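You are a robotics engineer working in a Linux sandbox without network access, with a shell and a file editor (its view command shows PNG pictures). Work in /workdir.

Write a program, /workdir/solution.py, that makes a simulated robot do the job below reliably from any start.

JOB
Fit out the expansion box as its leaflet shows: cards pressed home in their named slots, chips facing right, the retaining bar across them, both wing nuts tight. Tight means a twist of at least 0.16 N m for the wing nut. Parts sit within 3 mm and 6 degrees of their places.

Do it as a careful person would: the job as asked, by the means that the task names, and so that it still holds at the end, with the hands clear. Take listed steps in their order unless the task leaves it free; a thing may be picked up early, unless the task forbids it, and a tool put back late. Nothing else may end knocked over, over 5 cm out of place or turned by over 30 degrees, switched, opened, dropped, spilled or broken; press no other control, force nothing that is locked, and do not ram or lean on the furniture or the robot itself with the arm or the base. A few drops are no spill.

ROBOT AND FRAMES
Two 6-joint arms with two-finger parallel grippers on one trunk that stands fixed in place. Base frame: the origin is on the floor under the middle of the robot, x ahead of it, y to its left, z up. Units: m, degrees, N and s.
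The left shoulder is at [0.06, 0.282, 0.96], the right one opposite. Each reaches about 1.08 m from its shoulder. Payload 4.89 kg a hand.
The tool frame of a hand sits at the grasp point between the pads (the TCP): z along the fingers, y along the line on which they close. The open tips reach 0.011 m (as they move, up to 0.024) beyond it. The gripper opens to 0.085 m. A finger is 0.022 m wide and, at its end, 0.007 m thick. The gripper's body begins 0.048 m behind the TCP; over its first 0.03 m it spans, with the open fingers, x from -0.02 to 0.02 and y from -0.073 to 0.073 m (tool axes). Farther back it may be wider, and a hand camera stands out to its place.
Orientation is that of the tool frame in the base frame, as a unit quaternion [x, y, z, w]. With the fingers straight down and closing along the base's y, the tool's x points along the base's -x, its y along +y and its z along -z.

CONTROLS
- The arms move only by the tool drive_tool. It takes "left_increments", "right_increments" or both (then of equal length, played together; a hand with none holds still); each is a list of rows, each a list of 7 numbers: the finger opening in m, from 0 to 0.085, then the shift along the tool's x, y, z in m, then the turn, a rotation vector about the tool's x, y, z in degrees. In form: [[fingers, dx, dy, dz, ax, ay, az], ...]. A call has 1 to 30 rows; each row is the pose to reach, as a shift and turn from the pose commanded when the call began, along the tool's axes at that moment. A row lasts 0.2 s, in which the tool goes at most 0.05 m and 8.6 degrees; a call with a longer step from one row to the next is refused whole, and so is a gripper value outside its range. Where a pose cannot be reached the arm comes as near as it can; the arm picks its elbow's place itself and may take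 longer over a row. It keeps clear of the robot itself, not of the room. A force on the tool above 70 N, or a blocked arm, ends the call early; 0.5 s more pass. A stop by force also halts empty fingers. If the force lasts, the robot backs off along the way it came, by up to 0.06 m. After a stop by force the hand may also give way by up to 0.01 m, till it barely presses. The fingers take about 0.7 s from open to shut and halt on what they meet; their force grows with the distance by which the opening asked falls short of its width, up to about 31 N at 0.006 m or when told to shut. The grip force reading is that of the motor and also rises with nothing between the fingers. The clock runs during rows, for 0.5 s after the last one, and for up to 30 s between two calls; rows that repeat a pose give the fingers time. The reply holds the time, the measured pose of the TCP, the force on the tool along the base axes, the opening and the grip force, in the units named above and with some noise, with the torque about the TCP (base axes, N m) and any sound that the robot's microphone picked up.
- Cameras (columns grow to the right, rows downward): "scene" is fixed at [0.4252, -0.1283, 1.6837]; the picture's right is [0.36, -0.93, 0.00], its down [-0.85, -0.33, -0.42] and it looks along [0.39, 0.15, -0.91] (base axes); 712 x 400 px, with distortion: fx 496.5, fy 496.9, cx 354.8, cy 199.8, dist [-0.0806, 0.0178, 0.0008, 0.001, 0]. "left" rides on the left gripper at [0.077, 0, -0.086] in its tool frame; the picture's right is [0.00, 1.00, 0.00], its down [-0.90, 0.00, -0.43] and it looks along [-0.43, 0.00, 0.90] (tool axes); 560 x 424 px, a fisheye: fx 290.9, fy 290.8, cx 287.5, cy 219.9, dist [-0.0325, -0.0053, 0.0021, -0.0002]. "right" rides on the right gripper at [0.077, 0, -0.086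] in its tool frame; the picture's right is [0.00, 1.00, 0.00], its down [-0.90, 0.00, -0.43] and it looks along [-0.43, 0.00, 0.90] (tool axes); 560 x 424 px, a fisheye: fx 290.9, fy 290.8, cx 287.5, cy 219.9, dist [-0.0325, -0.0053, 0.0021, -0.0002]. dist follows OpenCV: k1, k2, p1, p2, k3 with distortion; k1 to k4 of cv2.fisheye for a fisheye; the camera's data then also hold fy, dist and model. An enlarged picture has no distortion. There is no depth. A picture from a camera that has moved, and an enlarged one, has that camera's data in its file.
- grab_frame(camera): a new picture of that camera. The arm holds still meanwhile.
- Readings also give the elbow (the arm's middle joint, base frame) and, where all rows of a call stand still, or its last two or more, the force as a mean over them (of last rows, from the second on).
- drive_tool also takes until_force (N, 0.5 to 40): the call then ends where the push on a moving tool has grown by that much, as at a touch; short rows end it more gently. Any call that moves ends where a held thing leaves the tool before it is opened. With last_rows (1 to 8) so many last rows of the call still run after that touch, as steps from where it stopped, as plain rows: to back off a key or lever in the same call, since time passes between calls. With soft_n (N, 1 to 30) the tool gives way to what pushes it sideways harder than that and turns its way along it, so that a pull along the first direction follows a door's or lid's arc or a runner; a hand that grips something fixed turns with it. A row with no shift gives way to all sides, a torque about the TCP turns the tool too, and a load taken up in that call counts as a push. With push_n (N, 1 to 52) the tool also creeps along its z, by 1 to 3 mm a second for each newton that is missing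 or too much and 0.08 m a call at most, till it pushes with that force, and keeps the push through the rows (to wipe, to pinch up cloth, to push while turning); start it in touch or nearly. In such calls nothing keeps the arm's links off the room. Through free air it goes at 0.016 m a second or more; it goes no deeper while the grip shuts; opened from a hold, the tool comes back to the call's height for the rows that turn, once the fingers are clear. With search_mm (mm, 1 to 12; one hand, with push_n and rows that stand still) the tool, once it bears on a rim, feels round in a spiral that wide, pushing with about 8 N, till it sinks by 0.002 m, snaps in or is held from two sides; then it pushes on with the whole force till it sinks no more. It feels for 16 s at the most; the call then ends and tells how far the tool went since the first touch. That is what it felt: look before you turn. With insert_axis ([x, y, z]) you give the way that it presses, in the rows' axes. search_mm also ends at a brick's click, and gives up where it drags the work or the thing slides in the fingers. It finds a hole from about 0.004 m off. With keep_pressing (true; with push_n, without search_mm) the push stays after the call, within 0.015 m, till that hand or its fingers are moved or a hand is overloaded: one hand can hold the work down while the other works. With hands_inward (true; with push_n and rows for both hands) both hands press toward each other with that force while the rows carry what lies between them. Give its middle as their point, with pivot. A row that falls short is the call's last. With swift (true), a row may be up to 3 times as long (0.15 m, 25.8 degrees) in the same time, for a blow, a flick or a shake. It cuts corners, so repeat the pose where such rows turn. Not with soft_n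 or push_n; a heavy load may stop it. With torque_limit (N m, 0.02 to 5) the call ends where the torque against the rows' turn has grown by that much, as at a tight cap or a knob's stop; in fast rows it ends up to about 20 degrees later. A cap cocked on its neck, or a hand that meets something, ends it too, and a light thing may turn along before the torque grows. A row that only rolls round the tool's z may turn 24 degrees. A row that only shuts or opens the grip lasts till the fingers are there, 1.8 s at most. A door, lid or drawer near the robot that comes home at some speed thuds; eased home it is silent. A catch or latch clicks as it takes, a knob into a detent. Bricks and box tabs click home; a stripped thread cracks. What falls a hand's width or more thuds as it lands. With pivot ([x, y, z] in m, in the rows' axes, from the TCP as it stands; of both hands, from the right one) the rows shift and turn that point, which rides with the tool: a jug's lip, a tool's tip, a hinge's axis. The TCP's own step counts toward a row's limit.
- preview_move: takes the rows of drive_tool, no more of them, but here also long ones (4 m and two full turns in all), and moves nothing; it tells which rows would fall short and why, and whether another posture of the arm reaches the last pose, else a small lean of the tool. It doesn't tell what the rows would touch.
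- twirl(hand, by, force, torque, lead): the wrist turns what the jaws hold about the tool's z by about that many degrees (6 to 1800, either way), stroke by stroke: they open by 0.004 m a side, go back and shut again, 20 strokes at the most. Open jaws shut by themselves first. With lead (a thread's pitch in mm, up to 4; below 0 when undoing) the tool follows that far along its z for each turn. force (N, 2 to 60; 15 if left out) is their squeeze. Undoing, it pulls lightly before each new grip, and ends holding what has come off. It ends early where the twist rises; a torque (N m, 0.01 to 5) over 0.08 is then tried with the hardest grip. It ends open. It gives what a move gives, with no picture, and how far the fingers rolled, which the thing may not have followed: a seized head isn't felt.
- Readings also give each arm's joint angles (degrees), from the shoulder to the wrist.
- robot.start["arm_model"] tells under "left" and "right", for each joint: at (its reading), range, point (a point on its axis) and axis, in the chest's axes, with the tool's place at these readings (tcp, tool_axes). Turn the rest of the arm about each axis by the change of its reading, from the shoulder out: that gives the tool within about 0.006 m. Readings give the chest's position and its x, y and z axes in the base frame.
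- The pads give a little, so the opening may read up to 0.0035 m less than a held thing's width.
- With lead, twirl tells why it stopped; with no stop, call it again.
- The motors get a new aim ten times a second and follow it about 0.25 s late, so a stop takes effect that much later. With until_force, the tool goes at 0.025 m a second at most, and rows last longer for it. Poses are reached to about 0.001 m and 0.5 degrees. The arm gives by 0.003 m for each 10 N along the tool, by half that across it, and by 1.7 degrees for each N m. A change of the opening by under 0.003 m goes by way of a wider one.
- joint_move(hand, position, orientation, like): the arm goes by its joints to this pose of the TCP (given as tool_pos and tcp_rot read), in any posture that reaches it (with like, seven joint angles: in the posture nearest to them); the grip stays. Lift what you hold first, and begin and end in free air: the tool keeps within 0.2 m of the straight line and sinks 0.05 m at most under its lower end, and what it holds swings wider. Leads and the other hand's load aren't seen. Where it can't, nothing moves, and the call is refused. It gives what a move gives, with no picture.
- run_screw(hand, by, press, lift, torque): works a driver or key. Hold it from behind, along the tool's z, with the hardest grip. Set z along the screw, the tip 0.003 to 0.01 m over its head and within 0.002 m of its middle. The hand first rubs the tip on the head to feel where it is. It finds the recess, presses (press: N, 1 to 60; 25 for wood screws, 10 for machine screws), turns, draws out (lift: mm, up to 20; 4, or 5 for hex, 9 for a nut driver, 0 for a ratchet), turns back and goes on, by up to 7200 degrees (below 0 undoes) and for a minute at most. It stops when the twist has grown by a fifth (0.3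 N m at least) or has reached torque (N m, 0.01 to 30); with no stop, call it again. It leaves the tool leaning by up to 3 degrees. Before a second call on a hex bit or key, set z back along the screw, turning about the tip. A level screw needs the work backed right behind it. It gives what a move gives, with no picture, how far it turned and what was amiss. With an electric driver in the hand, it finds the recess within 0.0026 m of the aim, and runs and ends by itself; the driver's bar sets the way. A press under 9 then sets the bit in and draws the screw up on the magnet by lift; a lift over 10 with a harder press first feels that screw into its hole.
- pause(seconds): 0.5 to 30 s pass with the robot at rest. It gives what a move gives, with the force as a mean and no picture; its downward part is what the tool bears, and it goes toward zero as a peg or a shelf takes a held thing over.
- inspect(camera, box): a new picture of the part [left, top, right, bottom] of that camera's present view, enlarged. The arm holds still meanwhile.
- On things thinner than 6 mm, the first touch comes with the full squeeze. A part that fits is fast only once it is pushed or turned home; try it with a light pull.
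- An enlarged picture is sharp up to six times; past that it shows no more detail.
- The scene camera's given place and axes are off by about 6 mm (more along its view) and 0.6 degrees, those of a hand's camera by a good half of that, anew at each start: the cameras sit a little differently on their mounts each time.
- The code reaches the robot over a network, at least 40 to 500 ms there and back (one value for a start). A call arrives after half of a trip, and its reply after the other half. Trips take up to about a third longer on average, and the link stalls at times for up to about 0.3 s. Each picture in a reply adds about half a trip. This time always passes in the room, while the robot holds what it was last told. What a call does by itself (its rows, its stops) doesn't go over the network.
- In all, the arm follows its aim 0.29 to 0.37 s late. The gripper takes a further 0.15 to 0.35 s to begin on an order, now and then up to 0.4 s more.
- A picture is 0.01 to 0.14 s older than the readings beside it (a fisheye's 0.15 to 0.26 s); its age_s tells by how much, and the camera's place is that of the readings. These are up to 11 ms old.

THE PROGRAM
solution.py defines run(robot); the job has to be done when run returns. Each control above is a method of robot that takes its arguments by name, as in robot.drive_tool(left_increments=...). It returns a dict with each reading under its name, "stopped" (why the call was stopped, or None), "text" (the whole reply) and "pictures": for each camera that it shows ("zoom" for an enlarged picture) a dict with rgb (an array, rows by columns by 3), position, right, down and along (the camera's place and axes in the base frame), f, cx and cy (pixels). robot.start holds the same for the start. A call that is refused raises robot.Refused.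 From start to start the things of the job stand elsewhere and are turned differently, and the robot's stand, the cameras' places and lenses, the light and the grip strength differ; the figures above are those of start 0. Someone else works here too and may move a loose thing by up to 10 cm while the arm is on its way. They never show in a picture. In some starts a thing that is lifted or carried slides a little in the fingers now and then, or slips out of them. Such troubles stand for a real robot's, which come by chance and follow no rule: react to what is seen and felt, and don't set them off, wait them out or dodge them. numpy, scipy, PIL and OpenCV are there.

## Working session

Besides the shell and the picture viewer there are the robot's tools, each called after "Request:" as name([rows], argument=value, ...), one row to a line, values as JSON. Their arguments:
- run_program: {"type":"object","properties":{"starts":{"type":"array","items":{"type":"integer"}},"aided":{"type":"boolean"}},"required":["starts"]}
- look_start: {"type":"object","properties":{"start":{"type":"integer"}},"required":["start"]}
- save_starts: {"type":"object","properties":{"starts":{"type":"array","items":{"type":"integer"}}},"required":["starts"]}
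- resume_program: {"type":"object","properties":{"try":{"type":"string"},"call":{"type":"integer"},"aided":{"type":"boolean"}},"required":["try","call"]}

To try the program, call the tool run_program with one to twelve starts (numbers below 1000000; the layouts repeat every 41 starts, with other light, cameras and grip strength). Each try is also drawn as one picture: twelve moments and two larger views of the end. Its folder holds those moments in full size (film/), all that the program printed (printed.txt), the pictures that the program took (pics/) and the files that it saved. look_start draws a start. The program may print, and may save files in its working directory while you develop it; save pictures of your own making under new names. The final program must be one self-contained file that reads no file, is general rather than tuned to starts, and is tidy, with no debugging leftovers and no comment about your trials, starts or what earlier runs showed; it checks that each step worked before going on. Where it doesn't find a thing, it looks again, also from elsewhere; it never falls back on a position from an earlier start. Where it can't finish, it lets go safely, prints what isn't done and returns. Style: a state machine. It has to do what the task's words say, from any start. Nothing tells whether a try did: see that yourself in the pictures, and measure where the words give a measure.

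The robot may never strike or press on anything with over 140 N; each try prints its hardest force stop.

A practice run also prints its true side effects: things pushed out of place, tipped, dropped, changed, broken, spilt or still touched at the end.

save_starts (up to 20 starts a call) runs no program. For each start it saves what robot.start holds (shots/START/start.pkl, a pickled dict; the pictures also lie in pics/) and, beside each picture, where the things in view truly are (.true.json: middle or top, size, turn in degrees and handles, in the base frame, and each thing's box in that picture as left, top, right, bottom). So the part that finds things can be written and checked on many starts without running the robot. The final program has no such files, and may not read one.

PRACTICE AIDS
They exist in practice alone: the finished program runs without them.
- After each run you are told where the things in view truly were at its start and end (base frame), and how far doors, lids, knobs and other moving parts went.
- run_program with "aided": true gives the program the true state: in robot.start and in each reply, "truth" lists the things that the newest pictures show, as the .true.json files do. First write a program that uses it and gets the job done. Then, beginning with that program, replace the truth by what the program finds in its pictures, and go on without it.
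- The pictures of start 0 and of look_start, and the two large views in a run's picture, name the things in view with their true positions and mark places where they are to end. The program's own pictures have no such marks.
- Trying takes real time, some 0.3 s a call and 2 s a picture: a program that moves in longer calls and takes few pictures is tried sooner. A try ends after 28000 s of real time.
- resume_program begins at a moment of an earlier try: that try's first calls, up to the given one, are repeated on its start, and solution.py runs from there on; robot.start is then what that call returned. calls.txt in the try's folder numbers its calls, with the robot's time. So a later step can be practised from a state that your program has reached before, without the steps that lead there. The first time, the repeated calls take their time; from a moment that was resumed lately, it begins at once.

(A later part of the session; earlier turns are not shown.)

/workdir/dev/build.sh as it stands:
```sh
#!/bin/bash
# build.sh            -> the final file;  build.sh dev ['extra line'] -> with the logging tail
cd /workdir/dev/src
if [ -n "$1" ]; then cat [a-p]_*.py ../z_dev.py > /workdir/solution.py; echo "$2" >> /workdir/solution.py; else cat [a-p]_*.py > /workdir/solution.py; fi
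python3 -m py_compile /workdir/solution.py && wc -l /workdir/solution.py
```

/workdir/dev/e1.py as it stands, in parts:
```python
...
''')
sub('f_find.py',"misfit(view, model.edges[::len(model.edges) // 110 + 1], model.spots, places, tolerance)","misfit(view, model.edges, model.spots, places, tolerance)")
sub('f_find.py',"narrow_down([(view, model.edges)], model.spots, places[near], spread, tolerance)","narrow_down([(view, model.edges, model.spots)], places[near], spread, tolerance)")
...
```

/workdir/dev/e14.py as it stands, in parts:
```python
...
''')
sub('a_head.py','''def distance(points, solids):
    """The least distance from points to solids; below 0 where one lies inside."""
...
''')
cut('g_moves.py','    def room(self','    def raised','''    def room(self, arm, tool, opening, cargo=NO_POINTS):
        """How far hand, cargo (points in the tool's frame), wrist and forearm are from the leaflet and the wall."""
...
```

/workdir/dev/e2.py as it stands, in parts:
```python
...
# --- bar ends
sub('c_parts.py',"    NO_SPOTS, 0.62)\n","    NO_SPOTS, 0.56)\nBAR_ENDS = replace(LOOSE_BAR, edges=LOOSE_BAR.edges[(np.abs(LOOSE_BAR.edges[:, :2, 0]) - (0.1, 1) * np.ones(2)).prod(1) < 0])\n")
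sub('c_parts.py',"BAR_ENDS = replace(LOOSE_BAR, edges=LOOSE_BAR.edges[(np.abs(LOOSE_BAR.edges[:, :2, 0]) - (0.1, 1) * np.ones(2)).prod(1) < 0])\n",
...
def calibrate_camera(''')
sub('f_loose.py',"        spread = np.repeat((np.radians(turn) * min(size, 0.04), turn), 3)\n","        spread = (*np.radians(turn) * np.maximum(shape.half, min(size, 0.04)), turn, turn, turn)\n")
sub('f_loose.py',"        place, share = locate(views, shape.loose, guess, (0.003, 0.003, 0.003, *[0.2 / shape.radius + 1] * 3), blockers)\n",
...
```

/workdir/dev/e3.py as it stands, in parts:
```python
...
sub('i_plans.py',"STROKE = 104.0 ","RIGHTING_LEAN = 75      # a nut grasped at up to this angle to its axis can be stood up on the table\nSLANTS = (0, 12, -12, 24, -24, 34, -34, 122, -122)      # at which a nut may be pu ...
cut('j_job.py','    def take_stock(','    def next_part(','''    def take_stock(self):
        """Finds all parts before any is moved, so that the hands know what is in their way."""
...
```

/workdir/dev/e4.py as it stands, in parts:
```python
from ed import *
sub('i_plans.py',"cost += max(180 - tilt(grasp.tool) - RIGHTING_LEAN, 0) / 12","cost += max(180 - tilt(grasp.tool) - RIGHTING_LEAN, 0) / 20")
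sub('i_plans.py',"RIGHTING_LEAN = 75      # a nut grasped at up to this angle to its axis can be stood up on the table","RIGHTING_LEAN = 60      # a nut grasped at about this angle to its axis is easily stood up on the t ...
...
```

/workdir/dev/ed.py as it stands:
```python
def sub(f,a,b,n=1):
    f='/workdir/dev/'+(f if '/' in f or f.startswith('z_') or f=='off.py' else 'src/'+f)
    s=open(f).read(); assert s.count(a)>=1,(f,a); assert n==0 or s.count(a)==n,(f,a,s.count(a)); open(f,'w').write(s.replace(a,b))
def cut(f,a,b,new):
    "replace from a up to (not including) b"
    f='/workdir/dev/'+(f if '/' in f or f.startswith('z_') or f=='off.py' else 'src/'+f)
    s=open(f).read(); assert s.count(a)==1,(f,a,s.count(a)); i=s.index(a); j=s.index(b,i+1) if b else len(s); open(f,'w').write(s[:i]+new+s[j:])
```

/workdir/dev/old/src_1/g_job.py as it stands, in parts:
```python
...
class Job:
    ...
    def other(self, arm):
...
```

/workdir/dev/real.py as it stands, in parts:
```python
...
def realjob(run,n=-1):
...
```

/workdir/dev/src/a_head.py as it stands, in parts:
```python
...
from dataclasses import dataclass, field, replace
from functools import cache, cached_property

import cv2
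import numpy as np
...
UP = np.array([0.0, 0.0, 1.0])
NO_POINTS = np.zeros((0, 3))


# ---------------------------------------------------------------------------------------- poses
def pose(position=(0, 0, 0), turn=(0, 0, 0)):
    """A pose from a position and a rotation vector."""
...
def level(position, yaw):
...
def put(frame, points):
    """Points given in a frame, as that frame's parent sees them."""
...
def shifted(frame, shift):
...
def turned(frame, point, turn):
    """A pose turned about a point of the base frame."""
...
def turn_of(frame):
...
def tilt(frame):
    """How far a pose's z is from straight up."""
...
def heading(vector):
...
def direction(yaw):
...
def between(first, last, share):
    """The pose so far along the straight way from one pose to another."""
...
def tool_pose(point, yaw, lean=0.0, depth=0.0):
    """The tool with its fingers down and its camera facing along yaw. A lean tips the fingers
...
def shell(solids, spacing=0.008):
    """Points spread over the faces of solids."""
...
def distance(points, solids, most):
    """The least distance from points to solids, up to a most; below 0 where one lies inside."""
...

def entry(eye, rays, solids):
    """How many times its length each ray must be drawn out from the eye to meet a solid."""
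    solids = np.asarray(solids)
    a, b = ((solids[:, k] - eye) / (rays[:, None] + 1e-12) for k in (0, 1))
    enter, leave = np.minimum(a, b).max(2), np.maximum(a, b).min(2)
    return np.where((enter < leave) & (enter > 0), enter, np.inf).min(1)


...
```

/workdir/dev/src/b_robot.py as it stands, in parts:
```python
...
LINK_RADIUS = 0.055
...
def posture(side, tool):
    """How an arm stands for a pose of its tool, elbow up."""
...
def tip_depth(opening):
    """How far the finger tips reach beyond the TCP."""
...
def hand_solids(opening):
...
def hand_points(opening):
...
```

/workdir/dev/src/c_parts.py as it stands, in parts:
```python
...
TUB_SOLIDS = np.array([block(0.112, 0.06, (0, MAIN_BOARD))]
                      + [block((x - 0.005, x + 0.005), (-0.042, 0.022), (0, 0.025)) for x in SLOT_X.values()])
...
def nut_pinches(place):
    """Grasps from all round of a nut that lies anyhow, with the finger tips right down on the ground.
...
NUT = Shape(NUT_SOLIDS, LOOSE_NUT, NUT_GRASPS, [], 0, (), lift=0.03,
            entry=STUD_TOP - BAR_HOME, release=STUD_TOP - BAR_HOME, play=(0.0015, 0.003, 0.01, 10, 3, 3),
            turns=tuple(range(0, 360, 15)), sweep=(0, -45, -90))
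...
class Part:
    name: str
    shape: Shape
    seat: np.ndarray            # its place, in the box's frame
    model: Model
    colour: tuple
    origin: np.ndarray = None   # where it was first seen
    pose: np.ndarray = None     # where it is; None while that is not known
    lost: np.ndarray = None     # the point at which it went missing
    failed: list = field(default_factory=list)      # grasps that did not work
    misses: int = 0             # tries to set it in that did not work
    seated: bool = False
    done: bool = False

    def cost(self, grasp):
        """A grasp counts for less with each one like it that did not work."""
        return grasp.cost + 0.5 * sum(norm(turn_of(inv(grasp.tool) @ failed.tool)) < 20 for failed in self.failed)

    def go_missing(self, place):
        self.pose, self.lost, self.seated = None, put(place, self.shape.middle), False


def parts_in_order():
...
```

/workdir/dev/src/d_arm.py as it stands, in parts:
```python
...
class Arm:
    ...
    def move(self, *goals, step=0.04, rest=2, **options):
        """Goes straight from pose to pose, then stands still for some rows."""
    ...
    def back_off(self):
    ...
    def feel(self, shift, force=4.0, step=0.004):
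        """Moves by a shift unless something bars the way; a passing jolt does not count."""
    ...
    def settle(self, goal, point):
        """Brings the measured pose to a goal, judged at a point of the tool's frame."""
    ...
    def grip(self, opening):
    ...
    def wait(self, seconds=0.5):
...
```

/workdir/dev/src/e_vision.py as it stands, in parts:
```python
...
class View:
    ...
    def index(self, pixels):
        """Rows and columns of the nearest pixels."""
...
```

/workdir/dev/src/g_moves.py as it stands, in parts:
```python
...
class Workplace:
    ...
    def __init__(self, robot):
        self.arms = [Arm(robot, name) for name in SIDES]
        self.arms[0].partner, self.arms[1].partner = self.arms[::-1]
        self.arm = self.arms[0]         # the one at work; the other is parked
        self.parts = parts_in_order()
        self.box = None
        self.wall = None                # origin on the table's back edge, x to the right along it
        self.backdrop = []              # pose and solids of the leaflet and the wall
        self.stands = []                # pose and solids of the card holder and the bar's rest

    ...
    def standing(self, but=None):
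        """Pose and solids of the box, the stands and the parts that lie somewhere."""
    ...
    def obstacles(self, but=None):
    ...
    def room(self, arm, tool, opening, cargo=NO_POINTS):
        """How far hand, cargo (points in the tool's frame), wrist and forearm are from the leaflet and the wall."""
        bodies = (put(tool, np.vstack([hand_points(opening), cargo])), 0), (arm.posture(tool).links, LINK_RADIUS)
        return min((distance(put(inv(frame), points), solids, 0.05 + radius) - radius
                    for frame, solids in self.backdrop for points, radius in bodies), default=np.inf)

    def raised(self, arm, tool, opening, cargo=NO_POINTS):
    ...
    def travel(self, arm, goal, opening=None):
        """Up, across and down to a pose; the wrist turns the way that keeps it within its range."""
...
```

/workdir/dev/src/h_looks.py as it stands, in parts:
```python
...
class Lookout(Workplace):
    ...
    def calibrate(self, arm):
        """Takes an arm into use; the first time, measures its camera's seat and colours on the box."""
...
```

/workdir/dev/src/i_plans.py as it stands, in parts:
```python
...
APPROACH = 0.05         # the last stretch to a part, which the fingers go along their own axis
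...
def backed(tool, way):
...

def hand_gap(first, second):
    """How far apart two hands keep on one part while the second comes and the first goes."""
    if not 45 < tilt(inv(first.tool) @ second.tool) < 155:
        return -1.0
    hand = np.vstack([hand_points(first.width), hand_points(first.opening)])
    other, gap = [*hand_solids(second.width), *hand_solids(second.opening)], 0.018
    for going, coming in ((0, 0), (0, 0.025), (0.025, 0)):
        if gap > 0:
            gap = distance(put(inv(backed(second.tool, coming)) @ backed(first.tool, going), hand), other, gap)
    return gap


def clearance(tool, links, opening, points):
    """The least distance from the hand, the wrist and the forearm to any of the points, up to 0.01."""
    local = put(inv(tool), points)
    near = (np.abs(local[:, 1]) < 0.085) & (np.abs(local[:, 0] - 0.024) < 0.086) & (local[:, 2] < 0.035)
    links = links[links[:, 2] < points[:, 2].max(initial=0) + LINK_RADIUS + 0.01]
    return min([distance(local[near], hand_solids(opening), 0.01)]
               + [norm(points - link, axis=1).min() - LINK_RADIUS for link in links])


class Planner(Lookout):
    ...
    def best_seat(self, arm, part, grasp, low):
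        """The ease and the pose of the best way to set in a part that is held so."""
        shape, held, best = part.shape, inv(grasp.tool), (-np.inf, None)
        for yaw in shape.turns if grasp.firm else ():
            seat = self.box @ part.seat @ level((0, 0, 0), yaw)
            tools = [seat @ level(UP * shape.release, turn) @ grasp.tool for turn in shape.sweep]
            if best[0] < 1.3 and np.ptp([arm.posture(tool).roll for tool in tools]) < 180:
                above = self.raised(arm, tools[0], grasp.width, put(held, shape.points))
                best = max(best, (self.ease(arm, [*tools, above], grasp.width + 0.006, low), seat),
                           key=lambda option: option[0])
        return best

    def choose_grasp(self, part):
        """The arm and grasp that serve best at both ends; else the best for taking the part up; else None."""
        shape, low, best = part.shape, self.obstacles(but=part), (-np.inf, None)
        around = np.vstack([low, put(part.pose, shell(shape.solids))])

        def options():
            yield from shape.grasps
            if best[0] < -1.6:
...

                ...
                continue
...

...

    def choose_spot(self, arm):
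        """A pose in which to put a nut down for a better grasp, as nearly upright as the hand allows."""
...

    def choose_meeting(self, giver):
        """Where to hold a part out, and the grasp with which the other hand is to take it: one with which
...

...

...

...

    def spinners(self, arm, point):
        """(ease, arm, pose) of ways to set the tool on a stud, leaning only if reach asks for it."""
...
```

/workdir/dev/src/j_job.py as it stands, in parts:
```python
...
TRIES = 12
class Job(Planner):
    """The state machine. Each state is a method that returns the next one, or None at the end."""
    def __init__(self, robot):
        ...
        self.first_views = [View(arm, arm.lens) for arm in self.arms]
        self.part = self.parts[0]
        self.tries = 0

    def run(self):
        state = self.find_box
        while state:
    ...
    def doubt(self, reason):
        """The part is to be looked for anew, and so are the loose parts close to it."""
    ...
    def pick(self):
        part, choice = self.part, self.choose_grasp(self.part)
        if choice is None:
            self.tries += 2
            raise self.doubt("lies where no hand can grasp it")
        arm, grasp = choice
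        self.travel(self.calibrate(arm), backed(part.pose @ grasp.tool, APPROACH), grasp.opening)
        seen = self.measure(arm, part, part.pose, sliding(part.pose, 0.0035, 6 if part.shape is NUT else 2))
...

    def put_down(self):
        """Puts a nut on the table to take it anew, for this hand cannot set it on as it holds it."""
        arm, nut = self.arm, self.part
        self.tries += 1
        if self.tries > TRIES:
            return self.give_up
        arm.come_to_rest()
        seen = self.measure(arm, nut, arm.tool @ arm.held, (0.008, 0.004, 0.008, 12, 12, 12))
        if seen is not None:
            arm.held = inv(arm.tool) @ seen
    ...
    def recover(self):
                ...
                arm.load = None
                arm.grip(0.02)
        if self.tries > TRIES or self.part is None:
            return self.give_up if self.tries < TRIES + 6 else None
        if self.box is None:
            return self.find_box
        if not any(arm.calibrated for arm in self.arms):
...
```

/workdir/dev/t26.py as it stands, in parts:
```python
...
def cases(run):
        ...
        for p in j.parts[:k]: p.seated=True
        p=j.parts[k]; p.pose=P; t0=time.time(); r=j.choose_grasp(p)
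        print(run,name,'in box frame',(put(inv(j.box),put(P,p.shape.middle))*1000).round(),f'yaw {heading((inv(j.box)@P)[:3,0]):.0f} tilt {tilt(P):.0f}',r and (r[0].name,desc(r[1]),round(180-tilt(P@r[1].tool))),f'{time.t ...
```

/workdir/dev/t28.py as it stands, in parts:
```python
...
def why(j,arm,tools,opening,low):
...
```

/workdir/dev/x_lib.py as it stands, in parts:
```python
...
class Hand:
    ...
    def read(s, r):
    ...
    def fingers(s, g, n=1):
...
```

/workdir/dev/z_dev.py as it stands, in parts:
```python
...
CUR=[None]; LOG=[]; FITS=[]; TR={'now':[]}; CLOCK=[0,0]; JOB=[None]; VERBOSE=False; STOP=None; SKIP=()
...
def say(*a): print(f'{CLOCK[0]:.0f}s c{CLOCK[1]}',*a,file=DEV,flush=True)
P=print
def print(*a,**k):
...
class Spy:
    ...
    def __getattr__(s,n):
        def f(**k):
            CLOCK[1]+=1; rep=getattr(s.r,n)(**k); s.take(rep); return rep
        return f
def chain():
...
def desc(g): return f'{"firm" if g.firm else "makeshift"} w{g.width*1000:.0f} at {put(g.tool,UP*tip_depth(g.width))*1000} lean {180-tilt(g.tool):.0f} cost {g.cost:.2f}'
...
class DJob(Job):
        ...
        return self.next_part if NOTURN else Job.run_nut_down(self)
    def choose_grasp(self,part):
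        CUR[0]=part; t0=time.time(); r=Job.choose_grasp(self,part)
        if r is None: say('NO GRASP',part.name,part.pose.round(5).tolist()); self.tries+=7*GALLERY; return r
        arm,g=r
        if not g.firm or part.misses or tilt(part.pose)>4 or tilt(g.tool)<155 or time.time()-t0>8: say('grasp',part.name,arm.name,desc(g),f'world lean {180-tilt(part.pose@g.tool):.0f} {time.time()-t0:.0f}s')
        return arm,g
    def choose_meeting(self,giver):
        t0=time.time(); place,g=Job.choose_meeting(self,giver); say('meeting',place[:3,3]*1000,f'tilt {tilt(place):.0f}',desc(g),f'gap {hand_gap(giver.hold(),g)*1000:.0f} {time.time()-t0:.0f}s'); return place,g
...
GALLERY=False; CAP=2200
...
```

```bash
cd /workdir/dev; python3 - <<'EOF'
from ed import *
sub('j_job.py',"""        self.tries += 1
        for arm in self.arms:
            arm.wait()
""","""        self.tries += 1
        if self.tries > TRIES + 6:
            return None
        for arm in self.arms:
            arm.wait()
""")
sub('j_job.py',"""                arm.grip(0.02)
        if self.tries > TRIES or self.part is None:
            return self.give_up if self.tries < TRIES + 6 else None
""","""                arm.grip(0.02)
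            arm.back_off()
        if self.tries > TRIES or self.part is None:
            return self.give_up
""")
EOF
cat > t31.py <<'EOF'
import sys; args=sys.argv[1:]; sys.argv=sys.argv[:1]
from t28 import *
run=args[0]; name,P=cases(run)[int(args[1])]; W=float(args[2])
j,L=realjob(run); k=[p.name for p in j.parts].index(name)
for p in j.parts[:k]: p.seated=True
p=j.parts[k]; p.pose=P; low=j.obstacles(but=p)
for g in p.shape.makeshifts:
    t=P@g.tool
    if 180-tilt(t)>35 or abs(g.width-W)>.001: continue
    loc=put(inv(t),low); d=np.array([distance(q[None],hand_solids(g.opening),1) for q in loc[norm(loc,axis=1)<.16]]); q=loc[norm(loc,axis=1)<.16][d.argmin()]
    print(desc(g),f'wl {180-tilt(t):.0f}',[why(j,a,[t,backed(t,.02),shifted(t,UP*p.shape.lift)],g.opening,low) for a in j.arms],f'{d.min()*1000:.1f}',(q*1000).round(),(put(inv(j.box)@t,q)*1000).round())
EOF
python3 t31.py 037_start4 0 .0534; echo;  python3 t31.py 037_start3 1 .0534; echo; python3 t31.py 037_start13 0 .0534
```

```text
mk w53 at [-2.  0. -8.] lean 90 wl 26 ['reach', 'reach'] -5.5 [ -5. -41. -14.] [-36.  51.  59.]
mk w53 at [-2.  0. -8.] lean 90 wl 26 ['reach', 'reach'] -5.5 [  5.  41. -14.] [-36.  51.  59.]
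mk w53 at [8. 0. 5.] lean 90 wl 26 ['reach', 'reach'] -8.9 [  2. -45. -35.] [-41.  60.  66.]
mk w53 at [8. 0. 5.] lean 90 wl 26 ['reach', 'reach'] -8.9 [ -2.  45. -35.] [-41.  60.  66.]
mk w53 at [-2.  0. -8.] lean 75 wl 30 ['room0', 'reach'] -5.8 [  0. -40. -15.] [-41.  51.  59.]
mk w53 at [-2.  0. -8.] lean 75 wl 30 ['room0', 'reach'] -5.8 [ -0.  40. -15.] [-41.  51.  59.]
mk w53 at [ -2.   0. -12.] lean 90 wl 26 ['reach', 'reach'] -5.2 [ -4. -41. -14.] [-31.  51.  59.]
mk w53 at [ -2.   0. -12.] lean 90 wl 26 ['reach', 'reach'] -5.2 [  4.  41. -14.] [-31.  51.  59.]
mk w53 at [-2.  0. -4.] lean 90 wl 26 ['reach', 'reach'] -5.8 [ -6. -40. -14.] [-41.  51.  59.]
mk w53 at [-2.  0. -4.] lean 90 wl 26 ['reach', 'reach'] -5.8 [  6.  40. -14.] [-41.  51.  59.]
mk w53 at [ -3.   0. -12.] lean 75 wl 30 ['low0', 'reach'] -5.8 [ -4. -40. -16.] [-41.  51.  59.]
mk w53 at [ -3.   0. -12.] lean 75 wl 30 ['low0', 'reach'] -5.8 [  4.  40. -16.] [-41.  51.  59.]
mk w53 at [-1.  0. -3.] lean 75 wl 30 ['room0', 'reach'] -5.8 [  5. -40. -15.] [-41.  51.  59.]
mk w53 at [-1.  0. -3.] lean 75 wl 30 ['room0', 'reach'] -5.8 [ -5.  40. -15.] [-41.  51.  59.]
mk w53 at [5. 0. 8.] lean 105 wl 29 ['reach', 'low0'] -8.3 [  1. -46. -34.] [-31.  60.  66.]
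mk w53 at [5. 0. 8.] lean 105 wl 29 ['reach', 'low0'] -8.3 [ -1.  46. -34.] [-31.  60.  66.]
mk w53 at [9. 0. 4.] lean 75 wl 30 ['low0', 'reach'] -14.2 [ -6. -26. -65.] [-71.  55.  96.]
mk w53 at [9. 0. 4.] lean 75 wl 30 ['low0', 'reach'] -14.2 [  6.  26. -65.] [-71.  55.  96.]
mk w53 at [-3.  0. -8.] lean 90 wl 26 ['reach', 'reach'] -5.5 [ -5. -41. -13.] [-36.  51.  59.]
mk w53 at [-3.  0. -8.] lean 90 wl 26 ['reach', 'reach'] -5.5 [  5.  41. -13.] [-36.  51.  59.]
mk w53 at [3. 0. 4.] lean 90 wl 26 ['reach', 'reach'] -6.0 [ 13. -42. -28.] [-31.  55.  66.]
mk w53 at [3. 0. 4.] lean 90 wl 26 ['reach', 'reach'] -6.0 [-13.  42. -28.] [-31.  55.  66.]

mk w53 at [-2.  0. -8.] lean 90 wl 21 ['low0', 'low0'] -17.0 [  3. -22. -92.] [101.  -3. 119.]
mk w53 at [-2.  0. -8.] lean 90 wl 21 ['low0', 'low0'] -17.0 [ -3.  22. -92.] [101.  -3. 119.]
mk w53 at [8. 0. 5.] lean 90 wl 21 ['table0', 'table0'] -17.7 [ 19. -21. -93.] [107.  -3. 111.]
mk w53 at [8. 0. 5.] lean 90 wl 21 ['table0', 'table0'] -17.7 [-19.  21. -93.] [107.  -3. 111.]
mk w53 at [ -2.   0. -12.] lean 90 wl 21 ['low0', 'low0'] -17.0 [ -1. -22. -92.] [101.  -3. 119.]
mk w53 at [ -2.   0. -12.] lean 90 wl 21 ['low0', 'low0'] -17.0 [  1.  22. -92.] [101.  -3. 119.]
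mk w53 at [-2.  0. -4.] lean 90 wl 21 ['low0', 'low0'] -17.0 [  8. -22. -92.] [101.  -3. 119.]
mk w53 at [-2.  0. -4.] lean 90 wl 21 ['low0', 'low0'] -17.0 [ -8.  22. -92.] [101.  -3. 119.]
mk w53 at [5. 0. 8.] lean 105 wl 7 ['low0', 'low0'] -17.6 [ -7. -21. -99.] [107.  -3. 119.]
mk w53 at [5. 0. 8.] lean 105 wl 7 ['low0', 'low0'] -17.6 [  7.  21. -99.] [107.  -3. 119.]
mk w53 at [-3.  0. -8.] lean 90 wl 21 ['low0', 'low0'] -16.2 [  3. -22. -91.] [101.  -3. 119.]
mk w53 at [-3.  0. -8.] lean 90 wl 21 ['low0', 'low0'] -16.2 [ -3.  22. -91.] [101.  -3. 119.]
mk w53 at [3. 0. 4.] lean 90 wl 21 ['low0', 'low0'] -17.5 [ 21. -21. -95.] [107.  -3. 119.]
mk w53 at [3. 0. 4.] lean 90 wl 21 ['low0', 'low0'] -17.5 [-21.  21. -95.] [107.  -3. 119.]

mk w53 at [-2.  0. -8.] lean 90 wl 0 ['low0', 'reach'] -5.1 [ -3.  38. -12.] [ 5. 51. 66.]
mk w53 at [-2.  0. -8.] lean 90 wl 0 ['low0', 'reach'] -5.1 [  3. -38. -12.] [ 5. 51. 66.]
mk w53 at [8. 0. 5.] lean 90 wl 0 ['low0', 'reach'] -6.4 [ 0. 40. -0.] [ 5. 60. 44.]
mk w53 at [8. 0. 5.] lean 90 wl 0 ['low0', 'reach'] -6.4 [ -0. -40.  -0.] [ 5. 60. 44.]
mk w53 at [-2.  0. -8.] lean 75 wl 15 ['low0', 'reach'] -6.3 [-4. 40. -7.] [ 5. 60. 59.]
mk w53 at [-2.  0. -8.] lean 75 wl 15 ['low0', 'reach'] -6.3 [  4. -40.  -7.] [ 5. 60. 59.]
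mk w53 at [ -2.   0. -12.] lean 90 wl 0 ['low0', 'reach'] -4.0 [ -8.  38. -12.] [ 5. 51. 66.]
mk w53 at [ -2.   0. -12.] lean 90 wl 0 ['low0', 'reach'] -4.0 [  8. -38. -12.] [ 5. 51. 66.]
mk w53 at [-2.  0. -4.] lean 90 wl 0 ['low0', 'reach'] -6.1 [ -4.  39. -12.] [ 5. 55. 66.]
mk w53 at [-2.  0. -4.] lean 90 wl 0 ['low0', 'reach'] -6.1 [  4. -39. -12.] [ 5. 55. 66.]
mk w53 at [ -3.   0. -12.] lean 75 wl 15 ['low0', 'reach'] -6.1 [ -3.  39. -13.] [ 5. 55. 66.]
mk w53 at [ -3.   0. -12.] lean 75 wl 15 ['low0', 'reach'] -6.1 [  3. -39. -13.] [ 5. 55. 66.]
mk w53 at [-1.  0. -3.] lean 75 wl 15 ['low0', 'reach'] -6.4 [-2. 40. -0.] [ 5. 60. 51.]
mk w53 at [-1.  0. -3.] lean 75 wl 15 ['low0', 'reach'] -6.4 [  2. -40.  -0.] [ 5. 60. 51.]
mk w53 at [5. 0. 8.] lean 105 wl 15 ['low0', 'reach'] -6.4 [-1. 40.  3.] [ 5. 60. 44.]
mk w53 at [5. 0. 8.] lean 105 wl 15 ['low0', 'reach'] -6.4 [  1. -40.   3.] [ 5. 60. 44.]
mk w53 at [9. 0. 4.] lean 75 wl 15 ['low0', 'reach'] -6.4 [ 4. 40.  6.] [ 5. 60. 37.]
mk w53 at [9. 0. 4.] lean 75 wl 15 ['low0', 'reach'] -6.4 [ -4. -40.   6.] [ 5. 60. 37.]
mk w53 at [-3.  0. -8.] lean 90 wl 0 ['low0', 'reach'] -5.1 [ -3.  38. -11.] [ 5. 51. 66.]
mk w53 at [-3.  0. -8.] lean 90 wl 0 ['low0', 'reach'] -5.1 [  3. -38. -11.] [ 5. 51. 66.]
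mk w53 at [3. 0. 4.] lean 90 wl 0 ['low0', 'reach'] -6.4 [ 0. 40.  5.] [ 5. 60. 44.]
mk w53 at [3. 0. 4.] lean 90 wl 0 ['low0', 'reach'] -6.4 [ -0. -40.   5.] [ 5. 60. 44.]
```

```bash
cd /workdir/runs; grep -H "slipped out\|not to be seen in the" */dev.txt | sed 's/dev.txt://; s/TROUBLE //' | cut -c1-120; ls -d */ | wc -l; du -sh /workdir/runs; df -h /workdir | tail -1
```

```text
030_start10/549s c366 pick the left wing nut slipped out of the left hand
030_start22/308s c216 carry the disk card slipped out of the left hand
030_start22/368s c259 carry the printer card slipped out of the left hand
032_start20/379s c285 carry the printer card slipped out of the right hand
033_start11/761s c451 carry the disk card slipped out of the right hand
034_start2/1565s c742 carry the right wing nut slipped out of the left hand
035_start10/538s c341 pick the retaining bar slipped out of the left hand
035_start11/874s c571 carry the right wing nut slipped out of the left hand
035_start16/488s c326 carry the retaining bar slipped out of the left hand
037_start4/421s c256 carry the video card slipped out of the right hand
94
13G	/workdir/runs
/dev/vda        252G   14G   68G  18% /
```

```bash
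cd /workdir/dev; python3 - <<'EOF'
from ed import *
cut('i_plans.py','    def choose_grasp(self, part):','    def choose_spot(self, arm):','''    def choose_grasp(self, part, place):
        """Score, arm and grasp that serve best at both ends, or else for taking the part up from a place."""
        shape, low, best = part.shape, self.obstacles(but=part), (-np.inf, None, None)
        around = np.vstack([low, put(place, shell(shape.solids))])

        def options():
            yield from shape.grasps
            if best[0] < -1.6:
                yield from nut_pinches(place) if shape is NUT else shape.makeshifts

        for grasp in options():
            tool = place @ grasp.tool
            lean = 180 - tilt(tool)
            if lean > 65 or 1.4 - grasp.cost - lean / 40 - 3 * (not grasp.firm) <= best[0]:
                continue
            start = backed(tool, APPROACH)
            for arm in self.arms:
                cost = part.cost(grasp) + lean / 40 + 0.15 * (arm is not self.arm)
                ease = self.ease(arm, [tool, backed(tool, 0.02), shifted(tool, UP * shape.lift)], grasp.opening, low)
                if ease - cost > best[0]:
                    ease = min(ease, self.ease(arm, [start, shifted(start, UP * 0.03)], grasp.opening, around))
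                if ease - cost > best[0]:
                    score = max(min(ease, self.best_seat(arm, part, grasp, low)[0]), ease - 3) - cost
                    best = max(best, (score, arm, grasp), key=first)
        return best

    def inland(self, points):
        """How far points lie within the ring of the things on the table, and so surely on it."""
        known = np.vstack([self.obstacles(but=self.part), self.backdrop[0][0][:3, 3],
                           *(part.origin[:3, 3] for part in self.parts if part.origin is not None)])
        hull = cv2.convexHull(np.float32(known[:, :2]))
        return np.array([cv2.pointPolygonTest(hull, tuple(point[:2]), True) for point in points])

    def free_spots(self, low):
        """Points of the table that lie among the things on it, but not close to any."""
        grid = put(self.box, [(x, y, 0) for x, y in itertools.product(np.arange(-0.4, 0.41, 0.03), repeat=2)])
        return [point for point in grid[self.inland(grid) > 0]
                if norm(low[:, :2] - point[:2], axis=1).min() > 0.04 and gap_to(self.backdrop, [point], 1) > 0.05]

    def shoves(self, part):
        """Ways to push a part into free space: how promising it is, where a finger tip is to meet the part,
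        by what shift it goes on, and the pose in which that should leave the part."""
        shape, things = part.shape, [*self.standing(part), (self.box, TUB_SOLIDS), *self.backdrop]
        skin, middle = shell(shape.solids, 0.003), put(part.pose, shape.middle)
        body, least = put(part.pose, skin), min(gap_to(things, put(part.pose, skin) + UP * 0.002, 0) - 0.0008, -0.001)
        for yaw, aside in itertools.product(range(0, 360, 30), (0, 0.4, -0.4, 0.8, -0.8) if shape is not NUT else (0,)):
            along, across, _ = put(inv(level(middle, yaw)), body).T
            lane = body[np.argsort(along)][np.abs(across[np.argsort(along)] - aside * across.max()) < 0.006]
            for top in {lane[0, 2], lane[:, 2].max()}:
                height = max(top - 0.0045, self.table + 0.0008)
                tip = np.r_[lane[np.argmax(lane[:, 2] > height + 0.001), :2], height]
                lever = (middle - tip) * (1, 1, 0)
                for way in (0.012, 0.025, 0.04, 0.06):
                    shift = way * direction(yaw)
                    turn = np.degrees(np.cross(shift, lever) / (0.3 * shape.radius ** 2 + lever @ lever)) * (shape is not NUT)
                    after = shifted(turned(part.pose, tip, turn), shift)
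                    if gap_to(things, put(after, skin) + UP * 0.002, 0) < least:
                        break
                    yield gap_to(things, put(after, shape.middle)[None] + UP * 0.03, 0.1) + way / 4, tip, shift, after

    def choose_shove(self, part):
        """Arm, first pose and shift of a push after which a part is likely to be grasped; None if there is none."""
        low, options = self.obstacles(but=part), []
        around = np.vstack([low, put(part.pose, shell(part.shape.solids, 0.003))])
        shoves = sorted(self.shoves(part), key=first, reverse=True)
        inland = self.inland([put(place, part.shape.middle) for place in (part.pose, *(s[3] for s in shoves))])
        for promise, tip, shift, after in itertools.compress(shoves, inland[1:] > min(inland[0], 0) - 0.02):
            if len(options) < 40 and all(norm(after - other[4]) > 0.015 for other in options):
                for lean, arm, roll in itertools.product((0, 20, 40), self.arms, (0, 90, -90, 180)):
                    tool = tool_pose(tip, heading(tip - arm.shoulder), lean, tip_depth(0)) @ level((0, 0, 0), roll)
                    tool = shifted(tool, UP * (tip[2] - put(tool, hand_points(0))[:, 2].min()))
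                    start, end = shifted(tool, -0.017 * shift / norm(shift)), shifted(tool, shift - 0.009 * shift / norm(shift))
                    if self.ease(arm, [start, shifted(start, UP * 0.02), shifted(start, UP * 0.05)], 0, around) > 0 \\
                            and self.ease(arm, [tool, between(tool, end, 0.5), end, shifted(end, UP * 0.03)], 0, low) > 0:
                        tried = sum(max(shift @ other / norm(shift), 0) ** 2 for other in part.shoved)
                        score = max(self.choose_grasp(part, after)[0], 20 * promise - 12) - 3 * tried
                        options.append((score, arm, start, (end - start)[:3, 3], after))
                        break
        return max(options, key=first)[1:] if options else None

''')
sub('i_plans.py','key=lambda option: option[0]','key=first',0)
sub('i_plans.py','def hand_gap(first, second):','def hand_gap(giver, taker):')
s=open('src/i_plans.py').read()
a=s.index('def hand_gap'); b=s.index('def clearance')
t=s[a:b].replace('first.','giver.').replace('second.','taker.').replace('while the second comes and the first goes','while the one grasp comes and the other goes')
s=s[:a]+t+s[b:]
a=s.index('    def choose_meeting'); b=s.index('    def spinners')
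t=s[a:b].replace('key=first','key=@@').replace('first','giving').replace('second','taking').replace('key=@@','key=first')
s=s[:a]+t+s[b:]
open('src/i_plans.py','w').write(s)
for f in ('f_find.py','f_loose.py','j_job.py'): sub(f,'key=lambda option: option[0]','key=first',0)
sub('a_head.py','NO_POINTS = np.zeros((0, 3))\n','NO_POINTS = np.zeros((0, 3))\nfirst = itemgetter(0)       # options are compared by their first entry\n')
sub('a_head.py','from functools import cache, cached_property\n','from functools import cache, cached_property\nfrom operator import itemgetter\n')
sub('a_head.py','def entry(eye','''def gap_to(things, points, most):
    """The same for things, each a pose with its solids."""
    return min((distance(put(inv(frame), points), solids, most) for frame, solids in things), default=most)


def entry(eye''')
sub('g_moves.py','''        bodies = (put(tool, np.vstack([hand_points(opening), cargo])), 0), (arm.posture(tool).links, LINK_RADIUS)
        return min((distance(put(inv(frame), points), solids, 0.05 + radius) - radius
                    for frame, solids in self.backdrop for points, radius in bodies), default=np.inf)
''','''        return min(gap_to(self.backdrop, put(tool, np.vstack([hand_points(opening), cargo])), 0.05),
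                   gap_to(self.backdrop, arm.posture(tool).links, 0.05 + LINK_RADIUS) - LINK_RADIUS)
''')
sub('c_parts.py','    misses: int = 0 ','    shoved: list = field(default_factory=list)      # directions in which it was pushed\n    misses: int = 0 ')
sub('j_job.py','''        part, choice = self.part, self.choose_grasp(self.part)
        if choice is None:
            self.tries += 2
            raise self.doubt("lies where no hand can grasp it")
        arm, grasp = choice
''','''        part = self.part
        _, arm, grasp = self.choose_grasp(part, part.pose)
        if grasp is None:
            return self.shove
''')
sub('j_job.py','''    def put_down(self):''','''    def shove(self):
        """Pushes a part that no hand can grasp a little way with the shut fingers."""
        part, choice = self.part, self.choose_shove(self.part)
        if choice is None:
            self.tries += 2
            raise self.doubt("lies where no hand can get at it")
        arm, start, shift, after = choice
        part.shoved.append(shift / norm(shift))
        self.travel(self.calibrate(arm), shifted(start, UP * 0.02), 0)
        arm.settle(shifted(start, UP * 0.02), UP * tip_depth(0))
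        if not arm.feel(-UP * 0.02, force=2.5, step=0.002):
            arm.move(shifted(arm.tool, UP * 0.0005))
        if arm.tool[2, 3] < start[2, 3] + 0.003:
            arm.feel(shift)
            arm.shift(-0.004 * part.shoved[-1])
            part.pose = after
        arm.shift(UP * 0.04, step=0.015)
        raise self.doubt("had to be pushed free")

    def put_down(self):''')
sub('j_job.py',"        self.part = self.parts[0]\n","")
sub('g_moves.py',"        self.parts = parts_in_order()\n","        self.parts = parts_in_order()\n        self.part = self.parts[0]       # the one whose turn it is\n")
sub('./z_dev.py','''    def choose_grasp(self,part):
        CUR[0]=part; t0=time.time(); r=Job.choose_grasp(self,part)
        if r is None: say('NO GRASP',part.name,part.pose.round(5).tolist()); self.tries+=7*GALLERY; return r
        arm,g=r
''','''    def choose_shove(self,part):
        t0=time.time(); r=Job.choose_shove(self,part)
        if r is None: say('NO SHOVE'); self.tries+=7*GALLERY
        else: say('shove plan',r[0].name,'from',put(r[1],UP*.024)*1000,f'lean {180-tilt(r[1]):.0f} by',r[2]*1000,f'{time.time()-t0:.0f}s')
        return r
    def choose_grasp(self,part,place):
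        CUR[0]=part; t0=time.time(); r=Job.choose_grasp(self,part,place)
        if place is not part.pose: return r
        if r[1] is None: say('NO GRASP',part.name,part.pose.round(5).tolist()); return r
        _,arm,g=r
''')
sub('./z_dev.py',"        return arm,g\n","        return r\n")
EOF
grep -n "first" src/a_head.py src/[b-h]*.py | grep -v "key=first" | cut -c1-150
cat > t32.py <<'EOF'
"shoves on the NO GRASP cases"
from t26 import *
for run in sys.argv[1:]:
    for name,P in cases(run):
        j,L=realjob(run); k=[p.name for p in j.parts].index(name)
        for p in j.parts[:k]: p.seated=True
        p=j.part=j.parts[k]; p.pose=P; s=f'{run} {name} {(put(inv(j.box),put(P,p.shape.middle))*1000).round()} tilt {tilt(P):.0f}'
        for n in range(3):
            if j.choose_grasp(p,p.pose)[1]: s+=' GRASP'; break
            t0=time.time(); r=j.choose_shove(p)
            if r is None: s+=f' none of {len(list(j.shoves(p)))}'; break
            p.shoved.append(r[2]/norm(r[2])); s+=f' | {r[0].name[0]} lean {180-tilt(r[1]):.0f} by {(r[2]@j.box[:3,:3]*1000).round()[:2]} turn {turn_of(r[3]@inv(p.pose))[2]:.0f} {time.time()-t0:.0f}s'; p.pose=r[3]
        print(s,flush=True)
EOF
python3 t32.py 037_start13 037_start17 037_start2 037_start3 037_start4 037_start9
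```

```text
src/a_head.py:18:first = itemgetter(0)       # options are compared by their first entry
src/a_head.py:66:def between(first, last, share):
src/a_head.py:68:    result = first @ pose(turn=share * turn_of(inv(first) @ last))
src/a_head.py:69:    result[:3, 3] += share * (last[:3, 3] - first[:3, 3])
src/a_head.py:152:    def line(first, last, *faces):
src/a_head.py:153:        count = max(1, round(norm(last - first) / spacing))
src/a_head.py:154:        return [(first + (last - first) * (k + 0.5) / count, (last - first) / norm(last - first), *faces)
src/a_head.py:161:    for first, last, side, earlier in zip(points, np.roll(points, -1, 0), sides, np.roll(sides, 1, 0)):
src/a_head.py:162:        samples += line(first + top * UP, last + top * UP, UP, UP if bottom is None else side)
src/a_head.py:164:            samples += line(first + bottom * UP, last + bottom * UP, -UP, side)
src/a_head.py:166:                samples += line(first + bottom * UP, first + top * UP, side, earlier)
src/b_robot.py:6:SHOULDER = np.array([0.06, -0.42, 0.96])     # on the right arm's first axis; the left mirrors it
src/c_parts.py:8:TABLE_HEIGHT = 0.74          # a first guess; it is measured on the box
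src/c_parts.py:190:    entry: float            # how far over its place it first meets the box
src/c_parts.py:243:    origin: np.ndarray = None   # where it was first seen
src/e_vision.py:150:    the edges and spots to look for in it. Returns the poses, best first, and their misfits."""
src/f_find.py:22:    """Of many poses, the few that fit best and lie apart, each refined. Returns (misfit, pose), best first."""
src/f_find.py:74:    """Points in space for the corners that the first view shares with the others."""
src/f_loose.py:33:        """Where the colour shows on at least a tenth of an area: points on what is behind, the nearest in size first."""
src/f_loose.py:63:    """Poses near a point, turned any way, that account for what the clues show; the best first."""
src/h_looks.py:13:        """Whatever may hide something from a camera, apart from the hands. The box comes first."""
src/h_looks.py:24:        """Three pictures side by side of what is behind the box, the middle one first."""
src/h_looks.py:46:        """Takes an arm into use; the first time, measures its camera's seat and colours on the box."""
037_start13 sound card [33.  5. 31.] tilt 90 none of 70
037_start17 video card [61. 51. 67.] tilt 120 | r lean 20 by [-16. -12.] turn 7 7s | r lean 20 by [-12.  16.] turn 9 41s GRASP
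037_start2 video card [156.  27.  28.] tilt 60 | r lean 20 by [ 56. -39.] turn 37 51s GRASP
037_start3 memory card [305. 128.  15.] tilt 97 | r lean 20 by [ 30. -13.] turn -17 10s GRASP
037_start3 video card [173. -15.  22.] tilt 111 | l lean 20 by [ 41. -55.] turn 20 14s GRASP
037_start3 sound card [175.  70.  21.] tilt 95 | r lean 20 by [-19. -44.] turn 19 9s | r lean 0 by [55. 41.] turn 32 10s | l lean 40 by [ 12. -16.] turn -8 7s
037_start3 printer card [165. -37.  19.] tilt 100 | r lean 0 by [ 29. -39.] turn -8 16s GRASP
037_start4 video card [ 1. -4. 44.] tilt 91 | l lean 0 by [-31.  11.] turn 8 48s | r lean 40 by [ 13. -15.] turn -5 38s | l lean 20 by [15. 13.] turn 8 37s
037_start9 disk card [ 54. 105.   4.] tilt 85 | r lean 20 by [20. -3.] turn -6 15s none of 137
```

```bash
cd /workdir/dev; sed -i 's/key=first/key=RANK/g; s/^first = itemgetter(0)       #/RANK = itemgetter(0)        #/' src/*.py; sed -i 's/r=j.choose_grasp(p)$/r=j.choose_grasp(p,p.pose)[1:]; r=r if r[1] else None; j.part=p/; s/r=j.choose_grasp(p)$/XX/' t13.py t26.py t14.py; grep -n "choose_grasp" t13.py t26.py t14.py | cut -c1-60; ./build.sh dev "NOTURN=True; GALLERY=True; TRIES=12; NDROP=2; CAP=1300; DROP=lambda p: True; SKIP=['retaining bar','left wing nut','right wing nut']"; rm -rf ../runs/02* ../runs/01*; ls ../runs | head -3
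```

```text
t13.py:15:    r=j.choose_grasp(p,p.pose)[1:]; r=r if r[1] el
t13.py:27:            p.pose=P if tilt(P)>45 else level((*P[
t26.py:18:        p=j.parts[k]; p.pose=P; t0=time.time(); r=
t14.py:10:            arm,g=j.choose_grasp(p) or (None,None)
2310 /workdir/solution.py
030_start10
030_start11
030_start13
```

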